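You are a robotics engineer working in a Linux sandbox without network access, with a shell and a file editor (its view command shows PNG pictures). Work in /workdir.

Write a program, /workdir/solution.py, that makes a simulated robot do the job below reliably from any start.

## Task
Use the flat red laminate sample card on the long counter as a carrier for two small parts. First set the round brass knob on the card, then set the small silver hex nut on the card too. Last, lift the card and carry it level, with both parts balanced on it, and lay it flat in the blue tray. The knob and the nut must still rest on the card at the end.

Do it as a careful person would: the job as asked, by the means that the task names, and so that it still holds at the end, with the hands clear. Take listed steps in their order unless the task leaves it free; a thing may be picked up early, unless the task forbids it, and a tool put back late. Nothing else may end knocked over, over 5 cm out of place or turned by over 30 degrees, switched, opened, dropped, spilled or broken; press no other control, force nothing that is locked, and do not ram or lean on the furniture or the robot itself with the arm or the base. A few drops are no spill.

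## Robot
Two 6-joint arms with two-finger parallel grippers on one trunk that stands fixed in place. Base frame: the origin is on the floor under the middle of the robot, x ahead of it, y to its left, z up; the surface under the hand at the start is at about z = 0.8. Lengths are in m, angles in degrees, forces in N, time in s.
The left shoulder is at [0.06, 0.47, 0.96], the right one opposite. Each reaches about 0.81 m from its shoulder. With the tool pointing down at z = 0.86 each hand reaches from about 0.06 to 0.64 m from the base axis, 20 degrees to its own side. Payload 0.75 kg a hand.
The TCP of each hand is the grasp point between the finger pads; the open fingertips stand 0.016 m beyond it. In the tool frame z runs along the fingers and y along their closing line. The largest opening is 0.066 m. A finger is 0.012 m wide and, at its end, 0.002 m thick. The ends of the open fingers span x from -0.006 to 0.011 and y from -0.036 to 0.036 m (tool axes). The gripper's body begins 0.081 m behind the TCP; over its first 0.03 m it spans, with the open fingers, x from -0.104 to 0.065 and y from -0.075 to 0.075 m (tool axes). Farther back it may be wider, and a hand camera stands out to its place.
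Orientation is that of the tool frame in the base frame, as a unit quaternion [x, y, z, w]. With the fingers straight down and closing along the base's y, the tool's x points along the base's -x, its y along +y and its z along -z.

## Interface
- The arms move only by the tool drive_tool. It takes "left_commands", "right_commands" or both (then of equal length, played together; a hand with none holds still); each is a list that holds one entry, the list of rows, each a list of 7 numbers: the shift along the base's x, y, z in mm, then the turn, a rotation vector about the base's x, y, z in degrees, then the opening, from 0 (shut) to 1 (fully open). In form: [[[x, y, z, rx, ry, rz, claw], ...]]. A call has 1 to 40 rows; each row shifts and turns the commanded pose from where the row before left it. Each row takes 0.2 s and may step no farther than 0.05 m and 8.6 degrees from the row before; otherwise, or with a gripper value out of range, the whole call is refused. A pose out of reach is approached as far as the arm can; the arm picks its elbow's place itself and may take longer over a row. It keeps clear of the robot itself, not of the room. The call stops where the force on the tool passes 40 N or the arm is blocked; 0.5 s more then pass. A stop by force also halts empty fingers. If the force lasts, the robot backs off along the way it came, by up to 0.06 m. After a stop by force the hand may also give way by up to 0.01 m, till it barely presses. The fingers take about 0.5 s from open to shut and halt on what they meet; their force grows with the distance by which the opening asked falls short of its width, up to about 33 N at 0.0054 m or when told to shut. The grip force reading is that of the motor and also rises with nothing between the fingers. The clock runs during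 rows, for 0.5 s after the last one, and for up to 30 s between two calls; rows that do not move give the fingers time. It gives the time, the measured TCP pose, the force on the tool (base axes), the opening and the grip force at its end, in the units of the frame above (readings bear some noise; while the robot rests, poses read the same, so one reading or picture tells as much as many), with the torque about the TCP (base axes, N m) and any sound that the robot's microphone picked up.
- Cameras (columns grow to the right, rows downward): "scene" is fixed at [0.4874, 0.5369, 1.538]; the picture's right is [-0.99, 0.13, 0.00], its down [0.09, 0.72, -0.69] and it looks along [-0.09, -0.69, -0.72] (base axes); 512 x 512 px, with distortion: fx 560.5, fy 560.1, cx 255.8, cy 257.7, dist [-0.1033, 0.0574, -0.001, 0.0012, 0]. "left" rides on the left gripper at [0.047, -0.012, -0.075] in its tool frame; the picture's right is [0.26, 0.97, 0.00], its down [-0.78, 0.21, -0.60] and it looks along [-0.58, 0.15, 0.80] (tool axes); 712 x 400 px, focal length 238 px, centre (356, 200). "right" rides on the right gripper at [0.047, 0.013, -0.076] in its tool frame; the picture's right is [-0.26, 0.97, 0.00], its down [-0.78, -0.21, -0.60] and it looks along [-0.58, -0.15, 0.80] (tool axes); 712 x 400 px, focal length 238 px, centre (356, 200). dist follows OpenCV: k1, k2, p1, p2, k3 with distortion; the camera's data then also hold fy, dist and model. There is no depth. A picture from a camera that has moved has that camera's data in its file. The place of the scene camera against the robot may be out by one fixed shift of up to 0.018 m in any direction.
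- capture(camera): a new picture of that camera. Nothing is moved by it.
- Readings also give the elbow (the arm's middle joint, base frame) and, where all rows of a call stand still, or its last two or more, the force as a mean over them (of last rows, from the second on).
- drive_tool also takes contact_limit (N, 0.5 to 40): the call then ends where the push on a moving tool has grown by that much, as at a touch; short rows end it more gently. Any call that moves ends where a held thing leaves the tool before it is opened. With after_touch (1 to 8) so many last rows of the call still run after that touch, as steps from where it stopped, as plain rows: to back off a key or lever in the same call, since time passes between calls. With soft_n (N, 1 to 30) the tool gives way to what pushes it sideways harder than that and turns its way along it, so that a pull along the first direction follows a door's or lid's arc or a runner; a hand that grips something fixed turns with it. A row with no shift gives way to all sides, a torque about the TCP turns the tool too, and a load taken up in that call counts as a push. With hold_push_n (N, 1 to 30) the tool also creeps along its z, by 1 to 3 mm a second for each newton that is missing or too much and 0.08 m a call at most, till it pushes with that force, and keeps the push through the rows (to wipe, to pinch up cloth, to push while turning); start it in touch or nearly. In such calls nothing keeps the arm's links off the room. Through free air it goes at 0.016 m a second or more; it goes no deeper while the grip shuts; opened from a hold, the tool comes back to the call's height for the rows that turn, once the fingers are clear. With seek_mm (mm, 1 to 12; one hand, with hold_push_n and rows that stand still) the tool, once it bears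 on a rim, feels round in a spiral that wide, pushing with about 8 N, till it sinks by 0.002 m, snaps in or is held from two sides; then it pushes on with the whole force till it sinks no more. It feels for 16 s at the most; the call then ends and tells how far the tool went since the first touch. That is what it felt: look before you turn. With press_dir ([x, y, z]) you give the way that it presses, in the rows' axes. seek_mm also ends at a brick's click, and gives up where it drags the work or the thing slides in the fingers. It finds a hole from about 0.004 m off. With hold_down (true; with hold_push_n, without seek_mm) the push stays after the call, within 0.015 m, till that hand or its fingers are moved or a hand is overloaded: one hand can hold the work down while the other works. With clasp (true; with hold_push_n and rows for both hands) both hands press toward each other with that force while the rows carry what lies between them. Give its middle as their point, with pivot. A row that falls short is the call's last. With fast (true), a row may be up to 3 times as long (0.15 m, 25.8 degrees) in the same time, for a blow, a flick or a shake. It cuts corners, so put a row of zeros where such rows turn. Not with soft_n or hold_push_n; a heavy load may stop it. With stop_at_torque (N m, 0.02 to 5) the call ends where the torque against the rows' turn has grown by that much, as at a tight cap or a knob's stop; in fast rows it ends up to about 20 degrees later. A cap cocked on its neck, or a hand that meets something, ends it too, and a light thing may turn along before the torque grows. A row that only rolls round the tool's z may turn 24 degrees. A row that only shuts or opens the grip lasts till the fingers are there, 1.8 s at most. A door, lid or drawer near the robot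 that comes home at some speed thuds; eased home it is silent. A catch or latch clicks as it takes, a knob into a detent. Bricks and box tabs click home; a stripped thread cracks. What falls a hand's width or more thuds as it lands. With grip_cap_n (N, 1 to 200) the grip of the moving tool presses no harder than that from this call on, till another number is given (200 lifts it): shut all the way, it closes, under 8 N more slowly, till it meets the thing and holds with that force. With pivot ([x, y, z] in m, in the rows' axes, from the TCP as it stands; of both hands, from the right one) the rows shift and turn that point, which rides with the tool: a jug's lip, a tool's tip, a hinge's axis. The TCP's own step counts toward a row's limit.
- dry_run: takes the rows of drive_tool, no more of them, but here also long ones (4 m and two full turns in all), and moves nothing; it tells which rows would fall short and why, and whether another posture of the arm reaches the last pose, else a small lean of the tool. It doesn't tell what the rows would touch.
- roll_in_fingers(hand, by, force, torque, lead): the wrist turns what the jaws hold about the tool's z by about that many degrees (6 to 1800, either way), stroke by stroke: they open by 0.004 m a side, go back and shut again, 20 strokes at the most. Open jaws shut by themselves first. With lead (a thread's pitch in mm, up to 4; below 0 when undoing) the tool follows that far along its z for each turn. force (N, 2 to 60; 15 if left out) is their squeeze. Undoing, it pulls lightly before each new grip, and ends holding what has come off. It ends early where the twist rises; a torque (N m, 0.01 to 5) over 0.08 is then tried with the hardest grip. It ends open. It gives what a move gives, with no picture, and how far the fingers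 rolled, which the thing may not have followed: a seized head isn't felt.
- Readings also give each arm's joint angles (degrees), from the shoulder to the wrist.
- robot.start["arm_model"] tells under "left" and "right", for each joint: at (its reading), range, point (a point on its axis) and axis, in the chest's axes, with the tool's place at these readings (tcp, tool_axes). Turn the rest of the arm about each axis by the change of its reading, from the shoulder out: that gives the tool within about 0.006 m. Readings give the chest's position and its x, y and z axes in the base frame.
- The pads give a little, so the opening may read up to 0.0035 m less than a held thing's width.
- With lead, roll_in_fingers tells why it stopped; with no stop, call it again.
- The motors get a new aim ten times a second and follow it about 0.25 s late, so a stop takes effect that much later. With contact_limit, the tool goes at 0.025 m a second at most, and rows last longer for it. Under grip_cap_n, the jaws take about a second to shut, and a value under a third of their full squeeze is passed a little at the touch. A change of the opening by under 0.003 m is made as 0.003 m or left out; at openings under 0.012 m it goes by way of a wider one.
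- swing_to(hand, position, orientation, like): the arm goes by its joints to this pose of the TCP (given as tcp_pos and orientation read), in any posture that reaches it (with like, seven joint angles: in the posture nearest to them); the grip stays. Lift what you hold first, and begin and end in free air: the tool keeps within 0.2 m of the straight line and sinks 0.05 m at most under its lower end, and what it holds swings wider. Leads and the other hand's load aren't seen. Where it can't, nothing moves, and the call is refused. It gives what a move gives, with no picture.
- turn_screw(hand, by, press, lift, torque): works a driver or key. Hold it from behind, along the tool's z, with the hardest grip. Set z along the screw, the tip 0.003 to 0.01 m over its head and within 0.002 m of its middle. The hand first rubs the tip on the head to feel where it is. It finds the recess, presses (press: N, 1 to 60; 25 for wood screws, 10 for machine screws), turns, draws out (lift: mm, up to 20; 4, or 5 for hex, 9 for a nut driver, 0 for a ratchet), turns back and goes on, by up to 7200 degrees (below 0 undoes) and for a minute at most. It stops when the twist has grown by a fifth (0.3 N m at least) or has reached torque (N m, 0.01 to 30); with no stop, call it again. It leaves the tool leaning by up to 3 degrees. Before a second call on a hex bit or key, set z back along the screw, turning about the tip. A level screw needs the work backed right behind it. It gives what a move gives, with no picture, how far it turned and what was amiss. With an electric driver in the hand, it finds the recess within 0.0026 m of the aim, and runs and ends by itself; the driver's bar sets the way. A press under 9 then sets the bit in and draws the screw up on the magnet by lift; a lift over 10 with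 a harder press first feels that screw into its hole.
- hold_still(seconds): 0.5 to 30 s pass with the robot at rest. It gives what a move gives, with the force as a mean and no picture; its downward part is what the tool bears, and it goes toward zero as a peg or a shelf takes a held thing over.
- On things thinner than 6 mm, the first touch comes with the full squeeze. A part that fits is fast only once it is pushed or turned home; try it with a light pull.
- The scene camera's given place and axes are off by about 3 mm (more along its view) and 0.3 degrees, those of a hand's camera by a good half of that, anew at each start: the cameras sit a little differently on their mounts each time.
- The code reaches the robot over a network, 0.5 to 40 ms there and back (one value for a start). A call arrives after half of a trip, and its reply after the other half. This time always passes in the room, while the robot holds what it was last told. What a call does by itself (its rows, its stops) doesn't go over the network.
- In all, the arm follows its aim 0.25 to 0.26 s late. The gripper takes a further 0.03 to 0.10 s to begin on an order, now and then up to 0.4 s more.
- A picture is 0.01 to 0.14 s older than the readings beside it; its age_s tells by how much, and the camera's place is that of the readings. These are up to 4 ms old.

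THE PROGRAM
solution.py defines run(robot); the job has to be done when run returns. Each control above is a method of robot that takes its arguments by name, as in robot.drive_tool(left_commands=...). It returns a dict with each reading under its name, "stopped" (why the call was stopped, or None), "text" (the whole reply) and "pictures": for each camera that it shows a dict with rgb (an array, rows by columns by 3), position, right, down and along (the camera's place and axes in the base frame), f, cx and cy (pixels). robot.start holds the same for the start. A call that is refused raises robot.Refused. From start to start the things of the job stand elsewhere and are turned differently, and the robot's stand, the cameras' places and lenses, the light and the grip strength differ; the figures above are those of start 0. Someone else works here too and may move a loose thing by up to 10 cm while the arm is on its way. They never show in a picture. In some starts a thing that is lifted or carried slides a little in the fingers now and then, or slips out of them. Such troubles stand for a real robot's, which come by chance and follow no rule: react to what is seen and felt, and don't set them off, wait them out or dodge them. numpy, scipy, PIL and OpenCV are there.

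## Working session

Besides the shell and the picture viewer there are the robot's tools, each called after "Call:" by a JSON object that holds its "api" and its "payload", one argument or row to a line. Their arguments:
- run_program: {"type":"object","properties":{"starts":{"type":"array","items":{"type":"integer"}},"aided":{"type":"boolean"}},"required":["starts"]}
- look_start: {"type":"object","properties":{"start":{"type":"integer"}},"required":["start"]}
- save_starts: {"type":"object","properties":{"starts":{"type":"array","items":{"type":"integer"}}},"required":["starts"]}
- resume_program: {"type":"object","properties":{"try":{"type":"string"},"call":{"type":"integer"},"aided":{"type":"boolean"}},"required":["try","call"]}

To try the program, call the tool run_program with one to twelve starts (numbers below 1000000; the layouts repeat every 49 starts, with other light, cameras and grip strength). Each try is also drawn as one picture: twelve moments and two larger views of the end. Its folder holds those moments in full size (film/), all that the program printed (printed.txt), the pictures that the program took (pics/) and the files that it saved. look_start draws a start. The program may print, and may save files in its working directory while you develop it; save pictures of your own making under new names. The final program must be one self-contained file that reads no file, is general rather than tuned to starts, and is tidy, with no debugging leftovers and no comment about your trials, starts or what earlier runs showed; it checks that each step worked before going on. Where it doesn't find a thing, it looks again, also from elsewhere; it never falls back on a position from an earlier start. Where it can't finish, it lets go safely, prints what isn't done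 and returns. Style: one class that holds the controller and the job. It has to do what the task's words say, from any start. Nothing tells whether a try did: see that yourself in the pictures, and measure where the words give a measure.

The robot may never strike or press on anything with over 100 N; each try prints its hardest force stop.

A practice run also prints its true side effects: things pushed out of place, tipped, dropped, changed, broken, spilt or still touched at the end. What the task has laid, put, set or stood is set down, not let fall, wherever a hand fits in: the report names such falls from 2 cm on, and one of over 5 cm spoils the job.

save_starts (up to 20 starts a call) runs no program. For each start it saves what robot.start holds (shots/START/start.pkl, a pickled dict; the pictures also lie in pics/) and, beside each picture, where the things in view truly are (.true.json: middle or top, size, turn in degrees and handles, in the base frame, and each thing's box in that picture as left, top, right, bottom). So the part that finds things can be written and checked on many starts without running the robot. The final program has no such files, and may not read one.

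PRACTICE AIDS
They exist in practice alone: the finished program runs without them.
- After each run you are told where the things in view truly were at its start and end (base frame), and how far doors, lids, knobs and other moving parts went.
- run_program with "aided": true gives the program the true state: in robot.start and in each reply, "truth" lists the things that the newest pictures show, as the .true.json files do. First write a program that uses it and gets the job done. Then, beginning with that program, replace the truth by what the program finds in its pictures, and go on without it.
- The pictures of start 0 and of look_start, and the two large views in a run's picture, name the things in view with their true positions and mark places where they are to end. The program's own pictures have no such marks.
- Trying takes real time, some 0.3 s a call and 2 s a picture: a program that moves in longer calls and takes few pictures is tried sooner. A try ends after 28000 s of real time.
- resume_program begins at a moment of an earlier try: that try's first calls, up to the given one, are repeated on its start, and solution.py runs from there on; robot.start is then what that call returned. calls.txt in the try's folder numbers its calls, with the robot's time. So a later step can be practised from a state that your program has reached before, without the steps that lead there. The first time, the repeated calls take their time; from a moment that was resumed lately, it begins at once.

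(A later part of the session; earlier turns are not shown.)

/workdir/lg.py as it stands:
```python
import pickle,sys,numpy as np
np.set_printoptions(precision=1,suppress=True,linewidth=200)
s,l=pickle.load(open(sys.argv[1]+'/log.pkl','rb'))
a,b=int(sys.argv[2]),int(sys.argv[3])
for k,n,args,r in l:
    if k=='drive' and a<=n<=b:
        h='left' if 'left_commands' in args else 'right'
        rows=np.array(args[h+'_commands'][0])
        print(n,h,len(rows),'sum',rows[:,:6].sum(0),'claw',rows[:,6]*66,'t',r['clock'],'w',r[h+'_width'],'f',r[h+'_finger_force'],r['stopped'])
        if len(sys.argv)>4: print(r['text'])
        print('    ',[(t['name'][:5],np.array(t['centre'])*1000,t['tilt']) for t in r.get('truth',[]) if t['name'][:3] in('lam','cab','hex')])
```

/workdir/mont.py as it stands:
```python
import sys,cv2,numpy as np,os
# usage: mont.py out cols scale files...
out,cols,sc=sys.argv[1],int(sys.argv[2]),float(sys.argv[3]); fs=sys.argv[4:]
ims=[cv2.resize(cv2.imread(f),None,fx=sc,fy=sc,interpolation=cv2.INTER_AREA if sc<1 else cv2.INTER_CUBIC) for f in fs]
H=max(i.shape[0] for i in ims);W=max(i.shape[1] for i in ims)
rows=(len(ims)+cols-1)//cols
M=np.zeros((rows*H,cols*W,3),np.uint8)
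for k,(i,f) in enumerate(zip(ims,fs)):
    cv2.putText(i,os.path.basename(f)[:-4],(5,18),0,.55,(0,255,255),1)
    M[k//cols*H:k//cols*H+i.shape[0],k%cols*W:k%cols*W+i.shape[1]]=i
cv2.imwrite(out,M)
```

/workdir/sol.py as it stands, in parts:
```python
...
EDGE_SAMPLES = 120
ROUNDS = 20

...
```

```bash
cd /workdir; sed -n 135,165p runs/020_start100/calls.txt | tr '\n' ';'; P=runs/020_start100/pics; python mont.py m.png 2 0.9 $P/172_right.png $P/174_scene.png $P/194_right.png $P/182_scene.png
```

```text
135 176.2 s drive_tool;136 176.3 s capture;137 178.1 s drive_tool;138 178.1 s capture;139 179.3 s drive_tool;140 180.4 s drive_tool;141 181.4 s drive_tool;142 182.3 s drive_tool;143 183.2 s drive_tool;144 184.1 s drive_tool;145 185.0 s drive_tool;146 185.9 s drive_tool;147 185.9 s capture;148 188.7 s drive_tool;149 188.7 s capture;150 190.2 s drive_tool;151 192.5 s drive_tool;152 194.0 s drive_tool;153 196.1 s drive_tool;154 197.6 s drive_tool;155 200.7 s drive_tool;156 200.7 s capture;157 206.4 s drive_tool;158 206.4 s capture;159 208.8 s drive_tool;160 208.8 s capture;161 210.8 s drive_tool;162 210.8 s capture;163 214.0 s drive_tool;164 219.1 s drive_tool;165 219.1 s capture;
```

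View /workdir/m.png

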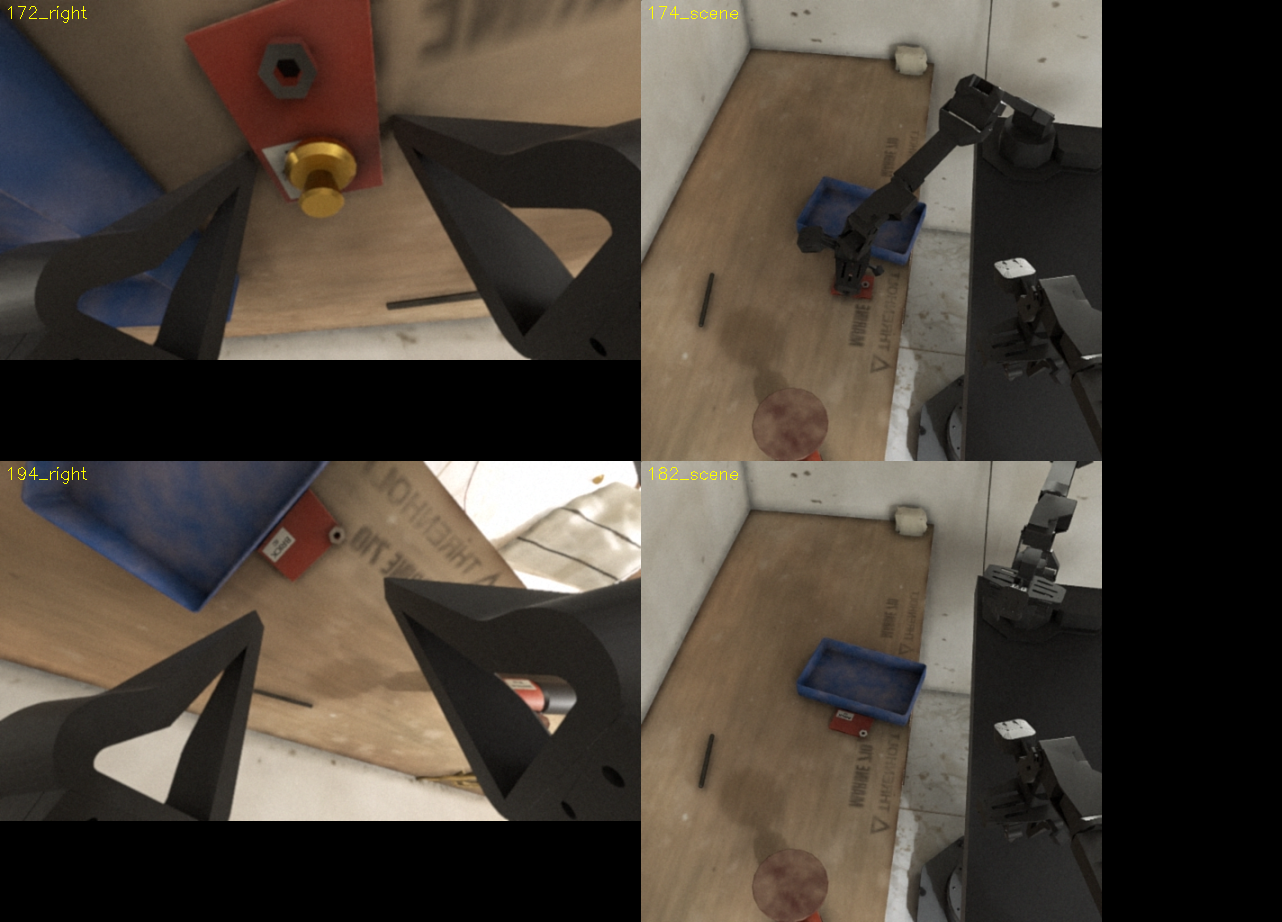

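Call:
{"api": "run_program", "payload": {
  "starts": [112,113,114,115,116,117,118,119,120,121,122,123]
}}

```text
start 112: the program ran to its end; ended at 1999 s after 1849 calls; force stops 0; side effects: knob tipped; nut tipped; picture: runs/021_start112/film.png
truly, at the start (base frame, m): cabinet knob middle [0.393, 0.081, 0.813], turned 63.0 degrees; laminate sample middle [0.361, -0.018, 0.803], turned -169.0 degrees; hex nut middle [0.586, 0.017, 0.803], turned -98.0 degrees; parts tray middle [0.537, -0.266, 0.82], turned -127.0 degrees; disc sander switch middle [0.376, 0.38, 0.871], slid to -0.0 (shut 0.0, open 0.012); disc sander middle [0.373, 0.386, 0.856], turned -58.0 degrees
truly, at the end (base frame, m): 
truly, parts that move: disc sander switch slides from 0 (shut) to 12 (open) mm: -0 at the start, -0 to -0 on the way, -0 at the end
Looking again: the card slipped out of the fingers.
Looking again: no arm can move the knob.
Looking again: the card slipped out of the fingers.
Looking again: the fingers do not get around the knob.
Looking again: the fingers do not get around the knob.
Looking again: the fingers do not get around the knob.
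Looking again: nothing bears the hand where the surface should be.
Looking again: the fingers do not get around the knob.
Looking again: the fingers do not get around the knob.
Looking again: nothing bears the hand where the surface should be.
Looking again: the fingers do not get around the knob.
Looking again: the fingers do not get around the knob.
Looking again: the fingers do not get around the knob.
Looking again: the fingers do not get around the knob.
Looking again: the fingers do not get around the knob.
Looking again: the fingers do not get around the knob.
Not done: the knob is not seen resting on the card.
Not done: the nut is not seen resting on the card.
Not done: the loaded card is not seen lying in the tray.

start 113: the program ran to its end; ended at 212 s after 155 calls; force stops 0; side effects: none; picture: runs/021_start113/film.png
truly, at the start (base frame, m): cabinet knob middle [0.339, 0.133, 0.813], turned -140.0 degrees; laminate sample middle [0.508, 0.011, 0.803], turned -7.0 degrees; hex nut middle [0.472, 0.099, 0.803], turned -153.0 degrees; parts tray middle [0.545, -0.259, 0.82], turned 133.0 degrees; disc sander switch middle [0.376, 0.43, 0.871], slid to -0.0 (shut 0.0, open 0.012); disc sander middle [0.373, 0.436, 0.856], turned -58.0 degrees; masonry bit middle [0.67, 0.099, 0.805], turned -82.0 degrees
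truly, at the end (base frame, m): cabinet knob middle [0.54, -0.271, 0.823], turned 177.0 degrees; laminate sample middle [0.551, -0.257, 0.807], turned -136.0 degrees; hex nut middle [0.569, -0.24, 0.813], turned 163.0 degrees; parts tray middle [0.545, -0.258, 0.82], turned 133.0 degrees; disc sander switch middle [0.376, 0.43, 0.871], slid to -0.0 (shut 0.0, open 0.012); disc sander middle [0.373, 0.436, 0.856], turned -58.0 degrees
truly, parts that move: disc sander switch slides from 0 (shut) to 12 (open) mm: -0 at the start, -0 to -0 on the way, -0 at the end
Done: the card lies in the tray with the knob and the nut on it.

start 114: the program ran to its end; ended at 169 s after 124 calls; force stops 0; side effects: none; picture: runs/021_start114/film.png
truly, at the start (base frame, m): cabinet knob middle [0.442, 0.037, 0.813], turned 160.0 degrees; laminate sample middle [0.313, -0.071, 0.803], turned -92.0 degrees; hex nut middle [0.518, -0.058, 0.803], turned 168.0 degrees; parts tray middle [0.427, -0.284, 0.82], turned 150.0 degrees; disc sander switch middle [0.376, 0.33, 0.871], slid to -0.0 (shut 0.0, open 0.012); disc sander middle [0.373, 0.336, 0.856], turned -58.0 degrees; masonry bit middle [0.67, -0.001, 0.805], turned -82.0 degrees
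truly, at the end (base frame, m): cabinet knob middle [0.421, -0.292, 0.823], turned 133.0 degrees; laminate sample middle [0.429, -0.277, 0.807], turned -122.0 degrees; hex nut middle [0.444, -0.255, 0.813], turned 134.0 degrees; parts tray middle [0.427, -0.284, 0.82], turned 150.0 degrees; disc sander switch middle [0.376, 0.33, 0.871], slid to -0.0 (shut 0.0, open 0.012); disc sander middle [0.373, 0.336, 0.856], turned -58.0 degrees
truly, parts that move: disc sander switch slides from 0 (shut) to 12 (open) mm: -0 at the start, -0 to -0 on the way, -0 at the end
Done: the card lies in the tray with the knob and the nut on it.

start 115: the program ran to its end; ended at 189 s after 132 calls; force stops 0; side effects: none; picture: runs/021_start115/film.png
truly, at the start (base frame, m): cabinet knob middle [0.501, 0.091, 0.813], turned 71.0 degrees; laminate sample middle [0.441, -0.079, 0.803], turned -101.0 degrees; hex nut middle [0.631, 0.052, 0.803], turned 78.0 degrees; parts tray middle [0.428, -0.361, 0.82], turned -101.0 degrees; disc sander switch middle [0.376, 0.38, 0.871], slid to -0.0 (shut 0.0, open 0.012); disc sander middle [0.373, 0.386, 0.856], turned -58.0 degrees
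truly, at the end (base frame, m): cabinet knob middle [0.422, -0.371, 0.823], turned 0.0 degrees; laminate sample middle [0.435, -0.36, 0.807], turned -136.0 degrees; hex nut middle [0.45, -0.339, 0.813], turned 57.0 degrees; parts tray middle [0.429, -0.361, 0.82], turned -101.0 degrees; disc sander switch middle [0.376, 0.38, 0.871], slid to -0.0 (shut 0.0, open 0.012); disc sander middle [0.373, 0.386, 0.856], turned -58.0 degrees
truly, parts that move: disc sander switch slides from 0 (shut) to 12 (open) mm: -0 at the start, -0 to -0 on the way, -0 at the end
Done: the card lies in the tray with the knob and the nut on it.

start 116: the program ran to its end; ended at 212 s after 155 calls; force stops 0; side effects: none; picture: runs/021_start116/film.png
truly, at the start (base frame, m): cabinet knob middle [0.337, 0.091, 0.813], turned -20.0 degrees; laminate sample middle [0.489, 0.068, 0.803], turned 180.0 degrees; hex nut middle [0.515, -0.033, 0.803], turned -62.0 degrees; parts tray middle [0.583, -0.243, 0.82], turned 99.0 degrees; disc sander switch middle [0.376, 0.38, 0.871], slid to -0.0 (shut 0.0, open 0.012); disc sander middle [0.373, 0.386, 0.856], turned -58.0 degrees; masonry bit middle [0.67, 0.049, 0.805], turned -82.0 degrees
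truly, at the end (base frame, m): cabinet knob middle [0.573, -0.25, 0.823], turned -4.0 degrees; laminate sample middle [0.586, -0.243, 0.807], turned -163.0 degrees; hex nut middle [0.611, -0.236, 0.813], turned -56.0 degrees; parts tray middle [0.583, -0.243, 0.82], turned 99.0 degrees; disc sander switch middle [0.376, 0.38, 0.871], slid to -0.0 (shut 0.0, open 0.012); disc sander middle [0.373, 0.386, 0.856], turned -58.0 degrees
truly, parts that move: disc sander switch slides from 0 (shut) to 12 (open) mm: -0 at the start, -0 to -0 on the way, -0 at the end
Done: the card lies in the tray with the knob and the nut on it.

start 117: the program ran to its end; ended at 145 s after 93 calls; force stops 0; side effects: none; picture: runs/021_start117/film.png
truly, at the start (base frame, m): cabinet knob middle [0.438, 0.123, 0.813], turned 36.0 degrees; laminate sample middle [0.306, -0.147, 0.803], turned 154.0 degrees; hex nut middle [0.505, -0.075, 0.803], turned -37.0 degrees; parts tray middle [0.397, -0.376, 0.82], turned -125.0 degrees; disc sander switch middle [0.376, 0.33, 0.871], slid to -0.0 (shut 0.0, open 0.012); disc sander middle [0.373, 0.336, 0.856], turned -58.0 degrees; masonry bit middle [0.67, -0.001, 0.805], turned -82.0 degrees
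truly, at the end (base frame, m): cabinet knob middle [0.291, -0.14, 0.819], turned -53.0 degrees; laminate sample middle [0.306, -0.147, 0.803], turned 154.0 degrees; hex nut middle [0.475, -0.092, 0.803], turned 138.0 degrees; parts tray middle [0.397, -0.376, 0.82], turned -125.0 degrees; disc sander switch middle [0.376, 0.33, 0.871], slid to -0.0 (shut 0.0, open 0.012); disc sander middle [0.373, 0.336, 0.856], turned -58.0 degrees
truly, parts that move: disc sander switch slides from 0 (shut) to 12 (open) mm: -0 at the start, -0 to -0 on the way, -0 at the end
Looking again: the fingers missed the nut.
Looking again: no arm can move the knob.
Looking again: no arm can move the knob.
Looking again: no arm can move the knob.
Looking again: no arm can move the knob.
Looking again: no arm can move the knob.
Looking again: no arm can move the knob.
Looking again: no arm can move the knob.
Looking again: no arm can move the knob.
Looking again: no arm can move the knob.
Looking again: no arm can move the knob.
Looking again: no arm can move the knob.
Looking again: no arm can move the knob.
Looking again: no arm can move the knob.
Looking again: no arm can move the knob.
Looking again: no arm can move the knob.
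Looking again: no arm can move the knob.
Looking again: no arm can move the knob.
Looking again: no arm can move the knob.
Not done: the knob is not seen resting on the card.
Not done: the nut is not seen resting on the card.
Not done: the loaded card is not seen lying in the tray.

start 118: the program ran to its end; ended at 193 s after 144 calls; force stops 0; side effects: none; picture: runs/021_start118/film.png
truly, at the start (base frame, m): cabinet knob middle [0.446, 0.076, 0.813], turned -30.0 degrees; laminate sample middle [0.352, 0.033, 0.803], turned 67.0 degrees; hex nut middle [0.526, -0.11, 0.803], turned 74.0 degrees; parts tray middle [0.494, -0.314, 0.82], turned -130.0 degrees; disc sander switch middle [0.376, 0.38, 0.871], slid to -0.0 (shut 0.0, open 0.012); disc sander middle [0.373, 0.386, 0.856], turned -58.0 degrees
truly, at the end (base frame, m): cabinet knob middle [0.505, -0.308, 0.823], turned -63.0 degrees; laminate sample middle [0.49, -0.313, 0.807], turned 33.0 degrees; hex nut middle [0.469, -0.327, 0.813], turned 16.0 degrees; parts tray middle [0.496, -0.313, 0.82], turned -130.0 degrees; disc sander switch middle [0.376, 0.38, 0.871], slid to -0.0 (shut 0.0, open 0.012); disc sander middle [0.373, 0.386, 0.856], turned -58.0 degrees
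truly, parts that move: disc sander switch slides from 0 (shut) to 12 (open) mm: -0 at the start, -0 to -0 on the way, -0 at the end
Done: the card lies in the tray with the knob and the nut on it.

start 119: the program ran to its end; ended at 181 s after 134 calls; force stops 0; side effects: none; picture: runs/021_start119/film.png
truly, at the start (base frame, m): cabinet knob middle [0.454, 0.153, 0.813], turned -180.0 degrees; laminate sample middle [0.381, 0.032, 0.803], turned -53.0 degrees; hex nut middle [0.573, -0.053, 0.803], turned -172.0 degrees; parts tray middle [0.473, -0.193, 0.82], turned 169.0 degrees; disc sander switch middle [0.376, 0.43, 0.871], slid to -0.0 (shut 0.0, open 0.012); disc sander middle [0.373, 0.436, 0.856], turned -58.0 degrees
truly, at the end (base frame, m): cabinet knob middle [0.479, -0.206, 0.823], turned 128.0 degrees; laminate sample middle [0.48, -0.184, 0.807], turned -105.0 degrees; hex nut middle [0.487, -0.16, 0.813], turned 143.0 degrees; parts tray middle [0.472, -0.191, 0.82], turned 169.0 degrees; disc sander switch middle [0.376, 0.43, 0.871], slid to -0.0 (shut 0.0, open 0.012); disc sander middle [0.373, 0.436, 0.856], turned -58.0 degrees
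truly, parts that move: disc sander switch slides from 0 (shut) to 12 (open) mm: -0 at the start, -0 to -0 on the way, -0 at the end
Done: the card lies in the tray with the knob and the nut on it.

start 120: the program ran to its end; ended at 188 s after 143 calls; force stops 0; side effects: none; picture: runs/021_start120/film.png
truly, at the start (base frame, m): cabinet knob middle [0.357, 0.134, 0.813], turned 66.0 degrees; laminate sample middle [0.362, -0.025, 0.803], turned 86.0 degrees; hex nut middle [0.568, 0.015, 0.803], turned 35.0 degrees; parts tray middle [0.426, -0.322, 0.82], turned 113.0 degrees; disc sander switch middle [0.376, 0.38, 0.871], slid to -0.0 (shut 0.0, open 0.012); disc sander middle [0.373, 0.386, 0.856], turned -58.0 degrees; masonry bit middle [0.67, 0.049, 0.805], turned -82.0 degrees
truly, at the end (base frame, m): cabinet knob middle [0.436, -0.322, 0.823], turned 9.0 degrees; laminate sample middle [0.424, -0.332, 0.807], turned 43.0 degrees; hex nut middle [0.406, -0.351, 0.813], turned -51.0 degrees; parts tray middle [0.427, -0.322, 0.82], turned 113.0 degrees; disc sander switch middle [0.376, 0.38, 0.871], slid to -0.0 (shut 0.0, open 0.012); disc sander middle [0.373, 0.386, 0.856], turned -58.0 degrees
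truly, parts that move: disc sander switch slides from 0 (shut) to 12 (open) mm: -0 at the start, -0 to -0 on the way, -0 at the end
Done: the card lies in the tray with the knob and the nut on it.

start 121: the program ran to its end; ended at 265 s after 190 calls; force stops 0; side effects: none; picture: runs/021_start121/film.png
truly, at the start (base frame, m): cabinet knob middle [0.478, 0.254, 0.813], turned -7.0 degrees; laminate sample middle [0.466, 0.117, 0.803], turned -109.0 degrees; hex nut middle [0.661, 0.119, 0.803], turned 126.0 degrees; parts tray middle [0.431, -0.161, 0.82], turned -146.0 degrees; disc sander switch middle [0.426, 0.53, 0.871], slid to -0.0 (shut 0.0, open 0.012); disc sander middle [0.423, 0.536, 0.856], turned -58.0 degrees
truly, at the end (base frame, m): cabinet knob middle [0.436, -0.169, 0.823], turned -62.0 degrees; laminate sample middle [0.444, -0.155, 0.807], turned -119.0 degrees; hex nut middle [0.457, -0.134, 0.813], turned -88.0 degrees; parts tray middle [0.431, -0.161, 0.82], turned -146.0 degrees
truly, parts that move: disc sander switch slides from 0 (shut) to 12 (open) mm: -0 at the start, -0 to -0 on the way, -0 at the end
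Looking again: the fingers missed the nut.
Done: the card lies in the tray with the knob and the nut on it.

start 122: the program ran to its end; ended at 168 s after 125 calls; force stops 0; side effects: none; picture: runs/021_start122/film.png
truly, at the start (base frame, m): cabinet knob middle [0.428, 0.078, 0.813], turned 87.0 degrees; laminate sample middle [0.497, -0.111, 0.803], turned -78.0 degrees; hex nut middle [0.447, -0.031, 0.803], turned 30.0 degrees; parts tray middle [0.511, -0.365, 0.82], turned 177.0 degrees; disc sander switch middle [0.426, 0.33, 0.871], slid to -0.0 (shut 0.0, open 0.012); disc sander middle [0.423, 0.336, 0.856], turned -58.0 degrees; masonry bit middle [0.72, -0.001, 0.805], turned -82.0 degrees
truly, at the end (base frame, m): cabinet knob middle [0.503, -0.371, 0.823], turned 56.0 degrees; laminate sample middle [0.515, -0.358, 0.807], turned -120.0 degrees; hex nut middle [0.531, -0.334, 0.813], turned 27.0 degrees; parts tray middle [0.512, -0.364, 0.82], turned 177.0 degrees; disc sander switch middle [0.426, 0.33, 0.871], slid to -0.0 (shut 0.0, open 0.012); disc sander middle [0.423, 0.336, 0.856], turned -58.0 degrees
truly, parts that move: disc sander switch slides from 0 (shut) to 12 (open) mm: -0 at the start, -0 to -0 on the way, -0 at the end
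Done: the card lies in the tray with the knob and the nut on it.

start 123: the program ran to its end; ended at 277 s after 194 calls; force stops 1, the hardest at 40 N; side effects: none; picture: runs/021_start123/film.png
truly, at the start (base frame, m): cabinet knob middle [0.484, 0.323, 0.813], turned -139.0 degrees; laminate sample middle [0.486, 0.079, 0.803], turned -99.0 degrees; hex nut middle [0.619, 0.128, 0.803], turned -4.0 degrees; parts tray middle [0.431, -0.164, 0.82], turned -137.0 degrees; disc sander switch middle [0.426, 0.53, 0.871], slid to -0.0 (shut 0.0, open 0.012)
truly, at the end (base frame, m): cabinet knob middle [0.429, -0.168, 0.823], turned 138.0 degrees; laminate sample middle [0.439, -0.157, 0.807], turned -124.0 degrees; hex nut middle [0.454, -0.138, 0.813], turned 71.0 degrees; parts tray middle [0.431, -0.163, 0.82], turned -137.0 degrees
truly, parts that move: disc sander switch slides from 0 (shut) to 12 (open) mm: -0 at the start, -0 to -0 on the way, -0 at the end
Looking again: the fingers missed the nut.
Done: the card lies in the tray with the knob and the nut on it.
```

```bash
cd /workdir; sed -i 's/^ROUNDS = 20/ROUNDS = 20/' sol.py; cat sol.py dev.py > solution.py; echo "ROUNDS = 8" >> solution.py; ls runs/021_start117/pics/*.png | xargs -n1 basename | tr '\n' ' '
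```

```text
000_left.png 000_right.png 000_scene.png 004_scene.png 007_left.png 011_right.png 013_scene.png 015_left.png 020_left.png 027_left.png 029_left.png 042_left.png 048_left.png 067_right.png 074_right.png 076_right.png 086_right.png 094_scene.png 095_scene.png 096_scene.png 097_scene.png 098_scene.png 099_scene.png 100_scene.png 101_scene.png 102_scene.png 103_scene.png 104_scene.png 105_scene.png 106_scene.png 107_scene.png 108_scene.png 109_scene.png 110_scene.png 111_scene.png 
```

Call:
{"api": "run_program", "payload": {
  "starts": [117,121,123,112,100,108,110],
  "aided": true
}}

```text
start 117: the program ran to its end; ended at 186 s after 131 calls; force stops 0; side effects: none; picture: runs/022_start117/film.png
truly, at the start (base frame, m): cabinet knob middle [0.438, 0.123, 0.813], turned 36.0 degrees; laminate sample middle [0.306, -0.147, 0.803], turned 154.0 degrees; hex nut middle [0.505, -0.075, 0.803], turned -37.0 degrees; parts tray middle [0.397, -0.376, 0.82], turned -125.0 degrees; disc sander switch middle [0.376, 0.33, 0.871], slid to -0.0 (shut 0.0, open 0.012); disc sander middle [0.373, 0.336, 0.856], turned -58.0 degrees; masonry bit middle [0.67, -0.001, 0.805], turned -82.0 degrees
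truly, at the end (base frame, m): cabinet knob middle [0.394, -0.372, 0.823], turned -39.0 degrees; laminate sample middle [0.411, -0.372, 0.807], turned 179.0 degrees; hex nut middle [0.435, -0.372, 0.813], turned -81.0 degrees; parts tray middle [0.398, -0.373, 0.82], turned -125.0 degrees; disc sander switch middle [0.376, 0.33, 0.871], slid to -0.0 (shut 0.0, open 0.012); disc sander middle [0.373, 0.336, 0.856], turned -58.0 degrees
truly, parts that move: disc sander switch slides from 0 (shut) to 12 (open) mm: -0 at the start, -0 to -0 on the way, -0 at the end
T knob ; T nut ; T card ; Done: the card lies in the tray with the knob and the nut on it.

start 121: the program ran to its end; ended at 218 s after 157 calls; force stops 0; side effects: none; picture: runs/022_start121/film.png
truly, at the start (base frame, m): cabinet knob middle [0.478, 0.254, 0.813], turned -7.0 degrees; laminate sample middle [0.466, 0.117, 0.803], turned -109.0 degrees; hex nut middle [0.661, 0.119, 0.803], turned 126.0 degrees; parts tray middle [0.431, -0.161, 0.82], turned -146.0 degrees; disc sander switch middle [0.426, 0.53, 0.871], slid to -0.0 (shut 0.0, open 0.012); disc sander middle [0.423, 0.536, 0.856], turned -58.0 degrees
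truly, at the end (base frame, m): cabinet knob middle [0.436, -0.171, 0.823], turned -65.0 degrees; laminate sample middle [0.443, -0.154, 0.807], turned -119.0 degrees; hex nut middle [0.452, -0.13, 0.813], turned 106.0 degrees; parts tray middle [0.431, -0.161, 0.82], turned -146.0 degrees
truly, parts that move: disc sander switch slides from 0 (shut) to 12 (open) mm: -0 at the start, -0 to -0 on the way, -0 at the end
T card (stage); T knob ; T nut ; T card ; Done: the card lies in the tray with the knob and the nut on it.

start 123: the program ran to its end; ended at 228 s after 167 calls; force stops 0; side effects: none; picture: runs/022_start123/film.png
truly, at the start (base frame, m): cabinet knob middle [0.484, 0.323, 0.813], turned -139.0 degrees; laminate sample middle [0.486, 0.079, 0.803], turned -99.0 degrees; hex nut middle [0.619, 0.128, 0.803], turned -4.0 degrees; parts tray middle [0.431, -0.164, 0.82], turned -137.0 degrees; disc sander switch middle [0.426, 0.53, 0.871], slid to -0.0 (shut 0.0, open 0.012)
truly, at the end (base frame, m): cabinet knob middle [0.43, -0.168, 0.823], turned 125.0 degrees; laminate sample middle [0.44, -0.154, 0.807], turned -123.0 degrees; hex nut middle [0.456, -0.131, 0.813], turned -91.0 degrees; parts tray middle [0.432, -0.163, 0.82], turned -137.0 degrees
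truly, parts that move: disc sander switch slides from 0 (shut) to 12 (open) mm: -0 at the start, -0 to -0 on the way, -0 at the end
T card (stage); T knob ; T nut ; T card ; Done: the card lies in the tray with the knob and the nut on it.

start 112: the program ran to its end; ended at 204 s after 146 calls; force stops 0; side effects: none; picture: runs/022_start112/film.png
truly, at the start (base frame, m): cabinet knob middle [0.393, 0.081, 0.813], turned 63.0 degrees; laminate sample middle [0.361, -0.018, 0.803], turned -169.0 degrees; hex nut middle [0.586, 0.017, 0.803], turned -98.0 degrees; parts tray middle [0.537, -0.266, 0.82], turned -127.0 degrees; disc sander switch middle [0.376, 0.38, 0.871], slid to -0.0 (shut 0.0, open 0.012); disc sander middle [0.373, 0.386, 0.856], turned -58.0 degrees
truly, at the end (base frame, m): cabinet knob middle [0.53, -0.267, 0.823], turned 63.0 degrees; laminate sample middle [0.545, -0.262, 0.807], turned -168.0 degrees; hex nut middle [0.57, -0.256, 0.813], turned -34.0 degrees; parts tray middle [0.537, -0.266, 0.82], turned -127.0 degrees; disc sander switch middle [0.376, 0.38, 0.871], slid to -0.0 (shut 0.0, open 0.012); disc sander middle [0.373, 0.386, 0.856], turned -58.0 degrees
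truly, parts that move: disc sander switch slides from 0 (shut) to 12 (open) mm: -0 at the start, -0 to -0 on the way, -0 at the end
T knob ; T nut ; Looking again: the nut is not where it was.
T knob ; T nut ; T card ; Done: the card lies in the tray with the knob and the nut on it.

start 100: the program ran to its end; ended at 180 s after 134 calls; force stops 0; side effects: none; picture: runs/022_start100/film.png
truly, at the start (base frame, m): cabinet knob middle [0.447, 0.057, 0.813], turned 144.0 degrees; laminate sample middle [0.557, 0.023, 0.803], turned 36.0 degrees; hex nut middle [0.605, -0.079, 0.803], turned 71.0 degrees; parts tray middle [0.43, -0.203, 0.82], turned 168.0 degrees; disc sander middle [0.423, 0.386, 0.856], turned -58.0 degrees; masonry bit middle [0.72, 0.049, 0.805], turned -82.0 degrees
truly, at the end (base frame, m): cabinet knob middle [0.438, -0.191, 0.823], turned -159.0 degrees; laminate sample middle [0.433, -0.206, 0.807], turned 75.0 degrees; hex nut middle [0.426, -0.234, 0.813], turned 108.0 degrees; parts tray middle [0.431, -0.202, 0.82], turned 168.0 degrees; disc sander switch middle [0.426, 0.38, 0.871], slid to -0.0 (shut 0.0, open 0.012); disc sander middle [0.423, 0.386, 0.856], turned -58.0 degrees
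truly, parts that move: disc sander switch slides from 0 (shut) to 12 (open) mm: -0 at the start, -0 to -0 on the way, -0 at the end
T card (stage); Looking again: the card is not where it was.
T knob ; T nut ; T card ; Done: the card lies in the tray with the knob and the nut on it.

start 108: the program ran to its end; ended at 246 s after 173 calls; force stops 0; side effects: none; picture: runs/022_start108/film.png
truly, at the start (base frame, m): cabinet knob middle [0.347, 0.023, 0.813], turned 54.0 degrees; laminate sample middle [0.334, -0.079, 0.803], turned 28.0 degrees; hex nut middle [0.546, 0.003, 0.803], turned -76.0 degrees; parts tray middle [0.514, -0.244, 0.82], turned 74.0 degrees; disc sander switch middle [0.376, 0.43, 0.871], slid to -0.0 (shut 0.0, open 0.012); masonry bit middle [0.67, 0.099, 0.805], turned -82.0 degrees; disc sander middle [0.373, 0.436, 0.856], turned -58.0 degrees
truly, at the end (base frame, m): cabinet knob middle [0.517, -0.229, 0.823], turned 58.0 degrees; laminate sample middle [0.503, -0.243, 0.807], turned 32.0 degrees; hex nut middle [0.482, -0.255, 0.813], turned -56.0 degrees; parts tray middle [0.514, -0.243, 0.82], turned 74.0 degrees; disc sander switch middle [0.376, 0.43, 0.871], slid to -0.0 (shut 0.0, open 0.012); disc sander middle [0.373, 0.436, 0.856], turned -58.0 degrees
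truly, parts that move: disc sander switch slides from 0 (shut) to 12 (open) mm: -0 at the start, -0 to -0 on the way, -0 at the end
T knob ; T nut ; T card ;    STOP 123 stopped in row 5 (right hand): the held thing left the tool; the commanded pose is now the
Looking again: the card slipped out of the fingers.
T card ; Done: the card lies in the tray with the knob and the nut on it.

start 110: the program ran to its end; ended at 305 s after 211 calls; force stops 0; side effects: none; picture: runs/022_start110/film.png
truly, at the start (base frame, m): cabinet knob middle [0.57, 0.058, 0.813], turned 101.0 degrees; laminate sample middle [0.37, 0.033, 0.803], turned -156.0 degrees; hex nut middle [0.635, -0.058, 0.803], turned 21.0 degrees; parts tray middle [0.464, -0.229, 0.82], turned -12.0 degrees; disc sander middle [0.423, 0.386, 0.856], turned -58.0 degrees
truly, at the end (base frame, m): cabinet knob middle [0.388, -0.08, 0.819], turned 123.0 degrees; laminate sample middle [0.401, -0.057, 0.803], turned -149.0 degrees; hex nut middle [0.428, -0.044, 0.809], turned 69.0 degrees; parts tray middle [0.464, -0.229, 0.82], turned -12.0 degrees; disc sander switch middle [0.426, 0.38, 0.871], slid to -0.0 (shut 0.0, open 0.012); disc sander middle [0.423, 0.386, 0.856], turned -58.0 degrees
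truly, parts that move: disc sander switch slides from 0 (shut) to 12 (open) mm: -0 at the start, -0 to -0 on the way, -0 at the end
T knob ; T nut ; T card ;    STOP 109 stopped in row 6 (right hand): the held thing left the tool; the commanded pose is now the
Looking again: the card slipped out of the fingers.
T knob ; T nut ; T card ;    STOP 175 stopped in row 5 (right hand): the held thing left the tool; the commanded pose is now the
Looking again: the card slipped out of the fingers.
T knob ; T card ;    STOP 207 stopped in row 6 (right hand): the held thing left the tool; the commanded pose is now the
Looking again: the card slipped out of the fingers.
Not done: the loaded card is not seen lying in the tray.
```

```bash
cd /workdir; grep -n -B4 -A3 "STOP" runs/022_start110/trace.txt | cut -c1-200; grep -n -B4 -A3 "STOP" runs/022_start108/trace.txt | cut -c1-200; python lg.py runs/022_start110 107 109 | cut -c1-260; cat slips.py | head -50
```

```text
140-  GRIP w54.4 f13.0 card[371.  33. 806.]y-156t0 knob[355.  25. 822.]y120t0 nut[396.  43. 812.]y29t0
141-  107 search s tray [ 472.1 -233.9] s1.30 err[ 8.1 -4.9]
142-  107 see s tray ok=True [ 471.9 -234.8] y168 b0.800 s1.30 err[ 7.9 -5.8] 
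143-  108 t165 r go [369.6  28.8 810. ][24.1 15. ] e[-0.2 -0.6  0.5][ 0.1 -0. ] F[-0.3 -0.1 -8.8] w54.4 card[370.  32. 814.]y-155t0
144:   STOP 109 stopped in row 6 (right hand): the held thing left the tool; the commanded pose is now the
145-  109 t167 r go [ 471.9 -234.8  854. ][45. 15.] e[-68.7 176.2  -4.3][-13.7   0.1] F[-3.7 -4.5 -0.6] w46.4 card[386. -12. 803.]y-150t0
146-Looking again: the card slipped out of the fingers.
147-  111 t171 r go [403.2 -58.6 879.7][31.3 15.1] e[-1.1 -1.3 -2.6][-0.  -0.4] F[-0.2  0.  -8.4] w58.5 
--
239-  GRIP w54.2 f15.6 card[388.  -8. 803.]y-150t0 knob[375. -25. 819.]y128t0 nut[410.   2. 810.]y75t0
240-  173 search s tray [ 473.3 -233.6] s1.23 err[ 9.3 -4.6]
241-  173 see s tray ok=True [ 472.5 -234. ] y168 b0.800 s1.23 err[ 8.5 -5. ] 
242-  174 t249 r go [386.9 -12.6 810. ][30.  5.] e[ 1.4  0.9 -0.1][ 0.1 -0.1] F[10.3 12.5 -5.1] w54.2 card[388.  -7. 812.]y-150t0
243:   STOP 175 stopped in row 5 (right hand): the held thing left the tool; the commanded pose is now the
244-  175 t251 r go [ 472.5 -234.   854. ][30.  5.] e[-57.9 148.5  -0.7][ 0.1 -0.3] F[-6.8 -7.3 -1.6] w46.3 card[406. -54. 803.]y-149t0
245-Looking again: the card slipped out of the fingers.
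246-  177 t255 r go [414.6 -85.6 883.3][30.1  4.7] e[ 0.  -1.3 -2.8][-0.1 -0.1] F[ 1.6 -0.6 -8.2] w58.3 
--
295-  204 see r card ok=True [414.1 -53.3] y30 b0.800 s1.37 err[8.1 0.7] z[ 0.1  0.4 -0.6 -1.9 -1.1  0.6]
296-  GRIP w54.4 f12.8 card[406. -55. 803.]y-149t0 knob[394. -71. 819.]y129t0 nut[430. -41. 810.]y76t0
297-  206 search s tray [ 470.3 -232.5] s1.26 err[ 6.3 -3.5]
298-  206 see s tray ok=True [ 469.5 -233.2] y168 b0.800 s1.26 err[ 5.5 -4.2] 
299:   STOP 207 stopped in row 6 (right hand): the held thing left the tool; the commanded pose is now the
300-  207 t296 r go [406.3 -58.8 854. ][30.3  0. ] e[-0.2  0.4 -8.8][0.2 0.1] F[ -9.5 -11.2  -3.4] w46.6 card[401. -57. 803.]y-149t0
301-Looking again: the card slipped out of the fingers.
302-  209 t300 r go [406.1 -58.4 875.2][30.5  0.1] e[-1.  -1.1 -2.9][-0.1 -0.1] F[ 0.3  0.  -8.1] w58.7 
162-  GRIP w54.2 f12.3 card[334. -78. 803.]y29t0 knob[350. -67. 819.]y53t0 nut[314. -91. 810.]y-61t0
163-  121 search s tray [ 497.  -229.7] s1.39 err[-17.   14.3]
164-  121 see s tray ok=True [ 498.3 -230.2] y75 b0.800 s1.39 err[-15.7  13.8] 
165-  122 t173 r go [329.2 -66.9 810. ][26.2  0. ] e[-0.7 -0.7 -1.6][ 0.1 -0.4] F[-1.9 -2.7 -9.1] w54.2 card[334. -79. 811.]y28t0
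166:   STOP 123 stopped in row 5 (right hand): the held thing left the tool; the commanded pose is now the
167-  123 t174 r go [ 498.3 -230.2  854. ][30.  0.] e[-118.9  113.2   -1.9][-2.6 -0.4] F[1.1 2.5 0.6] w47.5 card[ 362. -110.  803.]y29t0
168-Looking again: the card slipped out of the fingers.
169-  125 t178 r go [ 379.4 -117.   882.1][27.4 -0.4] e[-1.6 -1.2 -4. ][-0.1 -0.4] F[ 0.  -1.  -8.9] w59.5 
108 right 3 sum [ 1.1  2.3 26.   1.  -0.6  0.6] claw [47. 47. 47.] t 164.8 w 0.0544 f 12.0 None
     [('cabin', array([353.,  24., 830.]), 0), ('lamin', array([370.,  32., 814.]), 0), ('hex n', array([394.,  43., 820.]), 0)]
109 right 18 sum [ 102.4 -268.8   29.3   -1.7   -2.5   20.3] claw [47. 47. 47. 47. 47. 47. 47. 47. 47. 47. 47. 47. 47. 47. 47. 47. 47. 47.] t 167.2 w 0.0464 f 0.0 stopped in row 6 (right hand): the held thing left the tool; the commanded pose is now the measur
     [('cabin', array([373., -28., 819.]), 0), ('lamin', array([386., -12., 803.]), 0), ('hex n', array([446.,  11., 803.]), 0)]
import pickle,sys,glob,numpy as np
for d in sorted(sum([glob.glob(a) for a in sys.argv[1:]],[])):
    try: s,l=pickle.load(open(d+'/log.pkl','rb'))
    except Exception as e: continue
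    out=[];cur=None;t0=0
    for e in l:
        if e[0]!='drive': continue
        k,n,args,r=e
        h='left' if 'left_commands' in args else 'right'
        rows=np.array(args[h+'_commands'][0]); w=r[h+'_width']*1000; f=r[h+'_finger_force']
        if rows[-1,6]==0 or abs(rows[-1,6]*66-46)<.01:
            if cur is None: cur=dict(n=n,t=r['clock'],w=w,f=[],d=0,ev=[])
            cur['f'].append(f); cur['d']+=np.linalg.norm(rows[:,:3],axis=1).sum(); cur['T']=r['clock']-cur['t']
            if f<15 or r['stopped'] or abs(w-cur['w'])>1.5: cur['ev'].append(f"{n}@{cur['T']:.0f}s w{w:.0f} f{f:.0f}"+'S'*bool(r['stopped']))
        elif cur: out.append(cur); cur=None
    print(d[5:],' | '.join(f"w{c['w']:.0f} {c['T']:.0f}s {c['d']:.0f}mm {c['ev'][:3] or ''}" for c in out))
```

```bash
cd /workdir; P=runs/021_start117/pics; python mont.py m.png 2 0.9 $P/048_left.png $P/067_right.png $P/074_right.png $P/076_right.png $P/086_right.png $P/094_scene.png; sed -n 55,95p runs/021_start117/calls.txt | tr '\n' ';'
```

```text
55 90.9 s drive_tool;56 93.8 s drive_tool;57 95.1 s drive_tool;58 96.6 s drive_tool;59 96.7 s capture;60 98.5 s drive_tool;61 98.5 s capture;62 99.9 s drive_tool;63 101.0 s drive_tool;64 102.0 s drive_tool;65 102.9 s drive_tool;66 103.8 s drive_tool;67 104.7 s drive_tool;68 105.6 s drive_tool;69 106.5 s drive_tool;70 106.5 s capture;71 109.3 s drive_tool;72 110.6 s drive_tool;73 112.7 s drive_tool;74 114.8 s drive_tool;75 118.4 s drive_tool;76 118.4 s capture;77 120.0 s capture;78 121.6 s capture;79 123.2 s capture;80 124.8 s capture;81 126.4 s capture;82 127.9 s capture;83 129.4 s capture;84 131.0 s capture;85 132.7 s capture;86 134.2 s capture;87 135.8 s capture;88 137.3 s capture;89 138.9 s capture;90 140.6 s capture;91 142.3 s capture;92 143.7 s capture;93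 145.3 s capture;
```

View /workdir/m.png

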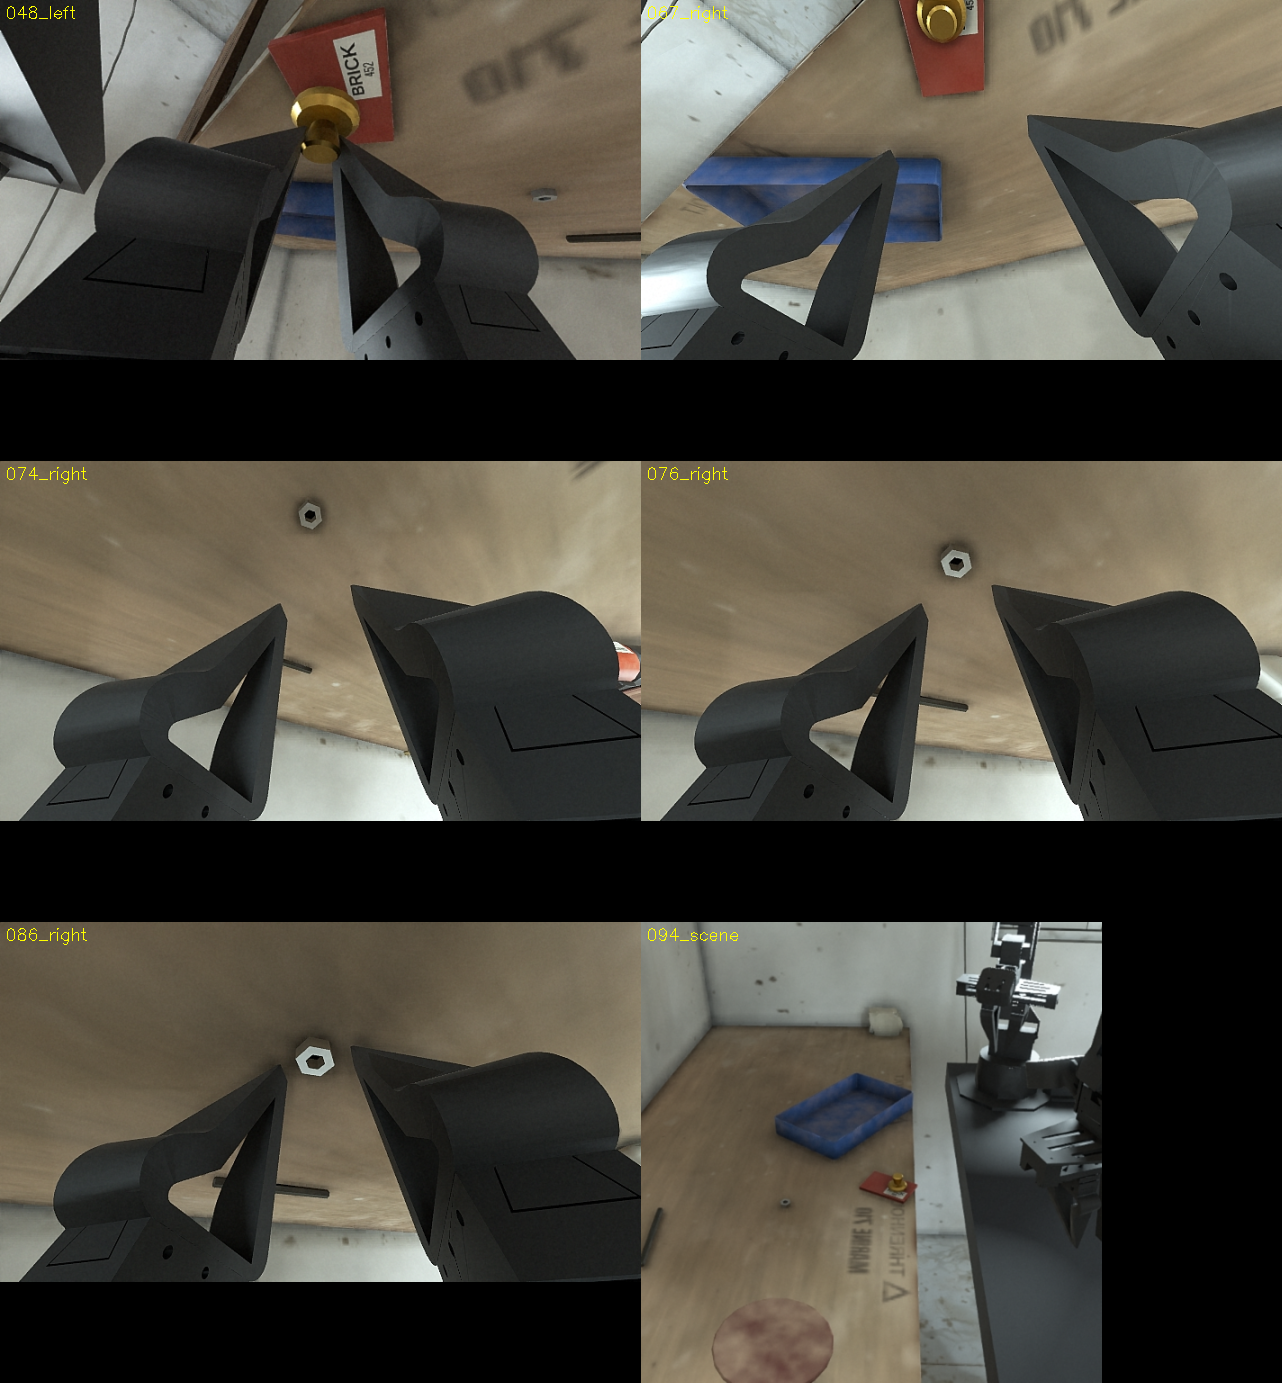

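```bash
cd /workdir; for d in runs/01[0-9]_* runs/02*; do n=$(grep -c -E "slipped" $d/printed.txt); m=$(grep -c -E "missed" $d/printed.txt); if [ -f $d/trace.txt ]; then n=$(grep -c "^Looking again.*slipped" $d/trace.txt); m=$(grep -c "^Looking again.*missed" $d/trace.txt); w=$(grep -E "^Looking again.*(slipped|missed)" $d/trace.txt | awk '{print ($4=="fingers")?"M"$7:$4}' | tr '\n' ' '); else w=$(grep -E "slipped|missed" $d/printed.txt | awk '{print ($4=="fingers")?"M"$7:$4}'| tr '\n' ' '); fi; echo -n "${d#runs/}:$w| "; done | sed 's/_start/_/g' | fold -w 220; for s in 121 123; do ls runs/021_start$s/pics/*.png | xargs -n1 basename | tr '\n' ' '; echo; done
```

```text
010_0:| 011_0:| 012_0:| 012_10:| 012_19:Mknob. card card | 013_0:| 013_1:| 013_15:| 013_18:| 013_19:card | 013_2:| 013_24:knob | 013_25:| 013_29:| 013_33:| 013_44:| 013_9:| 014_19:| 014_54:| 014_59:card | 014_68:| 014_81
:| 014_86:Mknob. | 014_87:Mknob. Mknob. Mknob. Mknob. Mknob. Mknob. card | 014_89:Mknob. | 014_90:Mknob. Mknob. Mnut. | 014_92:| 014_94:| 014_97:| 015_3:| 015_34:| 015_4:| 015_7:| 015_8:| 016_17:| 016_19:| 016_37:card ca
rd card | 016_38:card | 016_40:| 016_41:| 016_43:| 016_48:card | 016_59:| 016_87:| 016_90:| 016_94:| 017_11:Mnut. card card | 017_13:card card | 017_14:card | 017_16:card card | 017_20:card card | 017_22:card | 017_26:ca
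rd | 017_3:card card | 017_4:card | 017_5:card card card | 017_7:card card | 017_8:card | 018_10:| 018_19:card | 018_37:| 018_38:knob | 018_48:| 018_5:| 018_59:card | 018_87:| 019_19:| 019_37:| 019_38:card | 019_48:card 
| 019_5:| 019_59:| 020_100:card | 020_101:| 020_102:| 020_103:| 020_104:| 020_105:| 020_106:| 020_107:| 020_108:nut | 020_109:| 020_110:card card | 020_111:| 021_112:card card | 021_113:| 021_114:| 021_115:| 021_116:| 02
1_117:Mnut. | 021_118:| 021_119:| 021_120:| 021_121:Mnut. | 021_122:| 021_123:Mnut. | 022_100:| 022_108:card | 022_110:card card card | 022_112:| 022_117:| 022_121:| 022_123:| 000_left.png 000_right.png 000_scene.png 004_scene.png 007_right.png 009_scene.png 011_left.png 017_left.png 019_left.png 021_left.png 032_left.png 043_left.png 046_scene.png 049_scene.png 064_left.png 071_left.png 073_left.png 087_left.png 092_left.png 113_left.png 119_left.png 121_left.png 131_left.png 138_scene.png 142_left.png 148_left.png 151_left.png 161_left.png 166_left.png 182_right.png 184_scene.png 187_right.png 189_right.png 199_right.png 201_scene.png 204_scene.png 217_right.png 
000_left.png 000_right.png 000_scene.png 004_scene.png 007_right.png 009_scene.png 011_left.png 017_left.png 019_left.png 024_left.png 026_left.png 038_left.png 041_scene.png 044_scene.png 062_left.png 068_left.png 070_left.png 084_left.png 090_left.png 110_left.png 116_left.png 118_left.png 128_left.png 135_scene.png 138_right.png 145_left.png 151_left.png 153_left.png 164_left.png 169_left.png 184_right.png 187_scene.png 190_right.png 192_right.png 203_right.png 205_scene.png 208_scene.png 222_right.png 
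```

```bash
cd /workdir; python - <<'EOF'
import cv2,numpy as np
fs=['021_start117/pics/076_right','021_start117/pics/086_right','021_start121/pics/121_left','021_start121/pics/131_left','021_start121/pics/151_left','021_start121/pics/161_left','021_start123/pics/118_left','021_start123/pics/128_left','021_start123/pics/153_left','021_start123/pics/164_left']
ims=[]
for f in fs:
    i=cv2.imread('runs/'+f+'.png')[60:240,236:476]; i=cv2.resize(i,None,fx=1.6,fy=1.6,interpolation=cv2.INTER_CUBIC); cv2.putText(i,f[9:12]+f[17:],(5,18),0,.6,(0,255,255),1); ims.append(i)
ims+=[np.zeros_like(ims[0])]*2
cv2.imwrite('m.png',np.vstack([np.hstack(ims[k:k+4]) for k in (0,4,8)]))
EOF
sed -n 105,120p runs/021_start121/calls.txt | tr '\n' ';'; echo;  sed -n 100,118p runs/021_start123/calls.txt | tr '\n' ';'
```

```text
105 144.7 s drive_tool;106 145.6 s drive_tool;107 146.6 s drive_tool;108 147.5 s drive_tool;109 148.5 s drive_tool;110 148.5 s capture;111 151.4 s drive_tool;112 152.9 s drive_tool;113 155.1 s drive_tool;114 157.2 s drive_tool;115 161.6 s drive_tool;116 161.7 s capture;117 166.2 s drive_tool;118 167.6 s drive_tool;119 170.2 s drive_tool;120 170.2 s capture;
100 145.1 s drive_tool;101 146.1 s drive_tool;102 147.0 s drive_tool;103 148.0 s drive_tool;104 148.9 s drive_tool;105 149.9 s drive_tool;106 150.8 s drive_tool;107 150.9 s capture;108 153.6 s drive_tool;109 155.1 s drive_tool;110 157.2 s drive_tool;111 159.4 s drive_tool;112 163.6 s drive_tool;113 163.6 s capture;114 168.8 s drive_tool;115 170.1 s drive_tool;116 170.2 s capture;117 171.8 s drive_tool;118 175.2 s drive_tool;
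```

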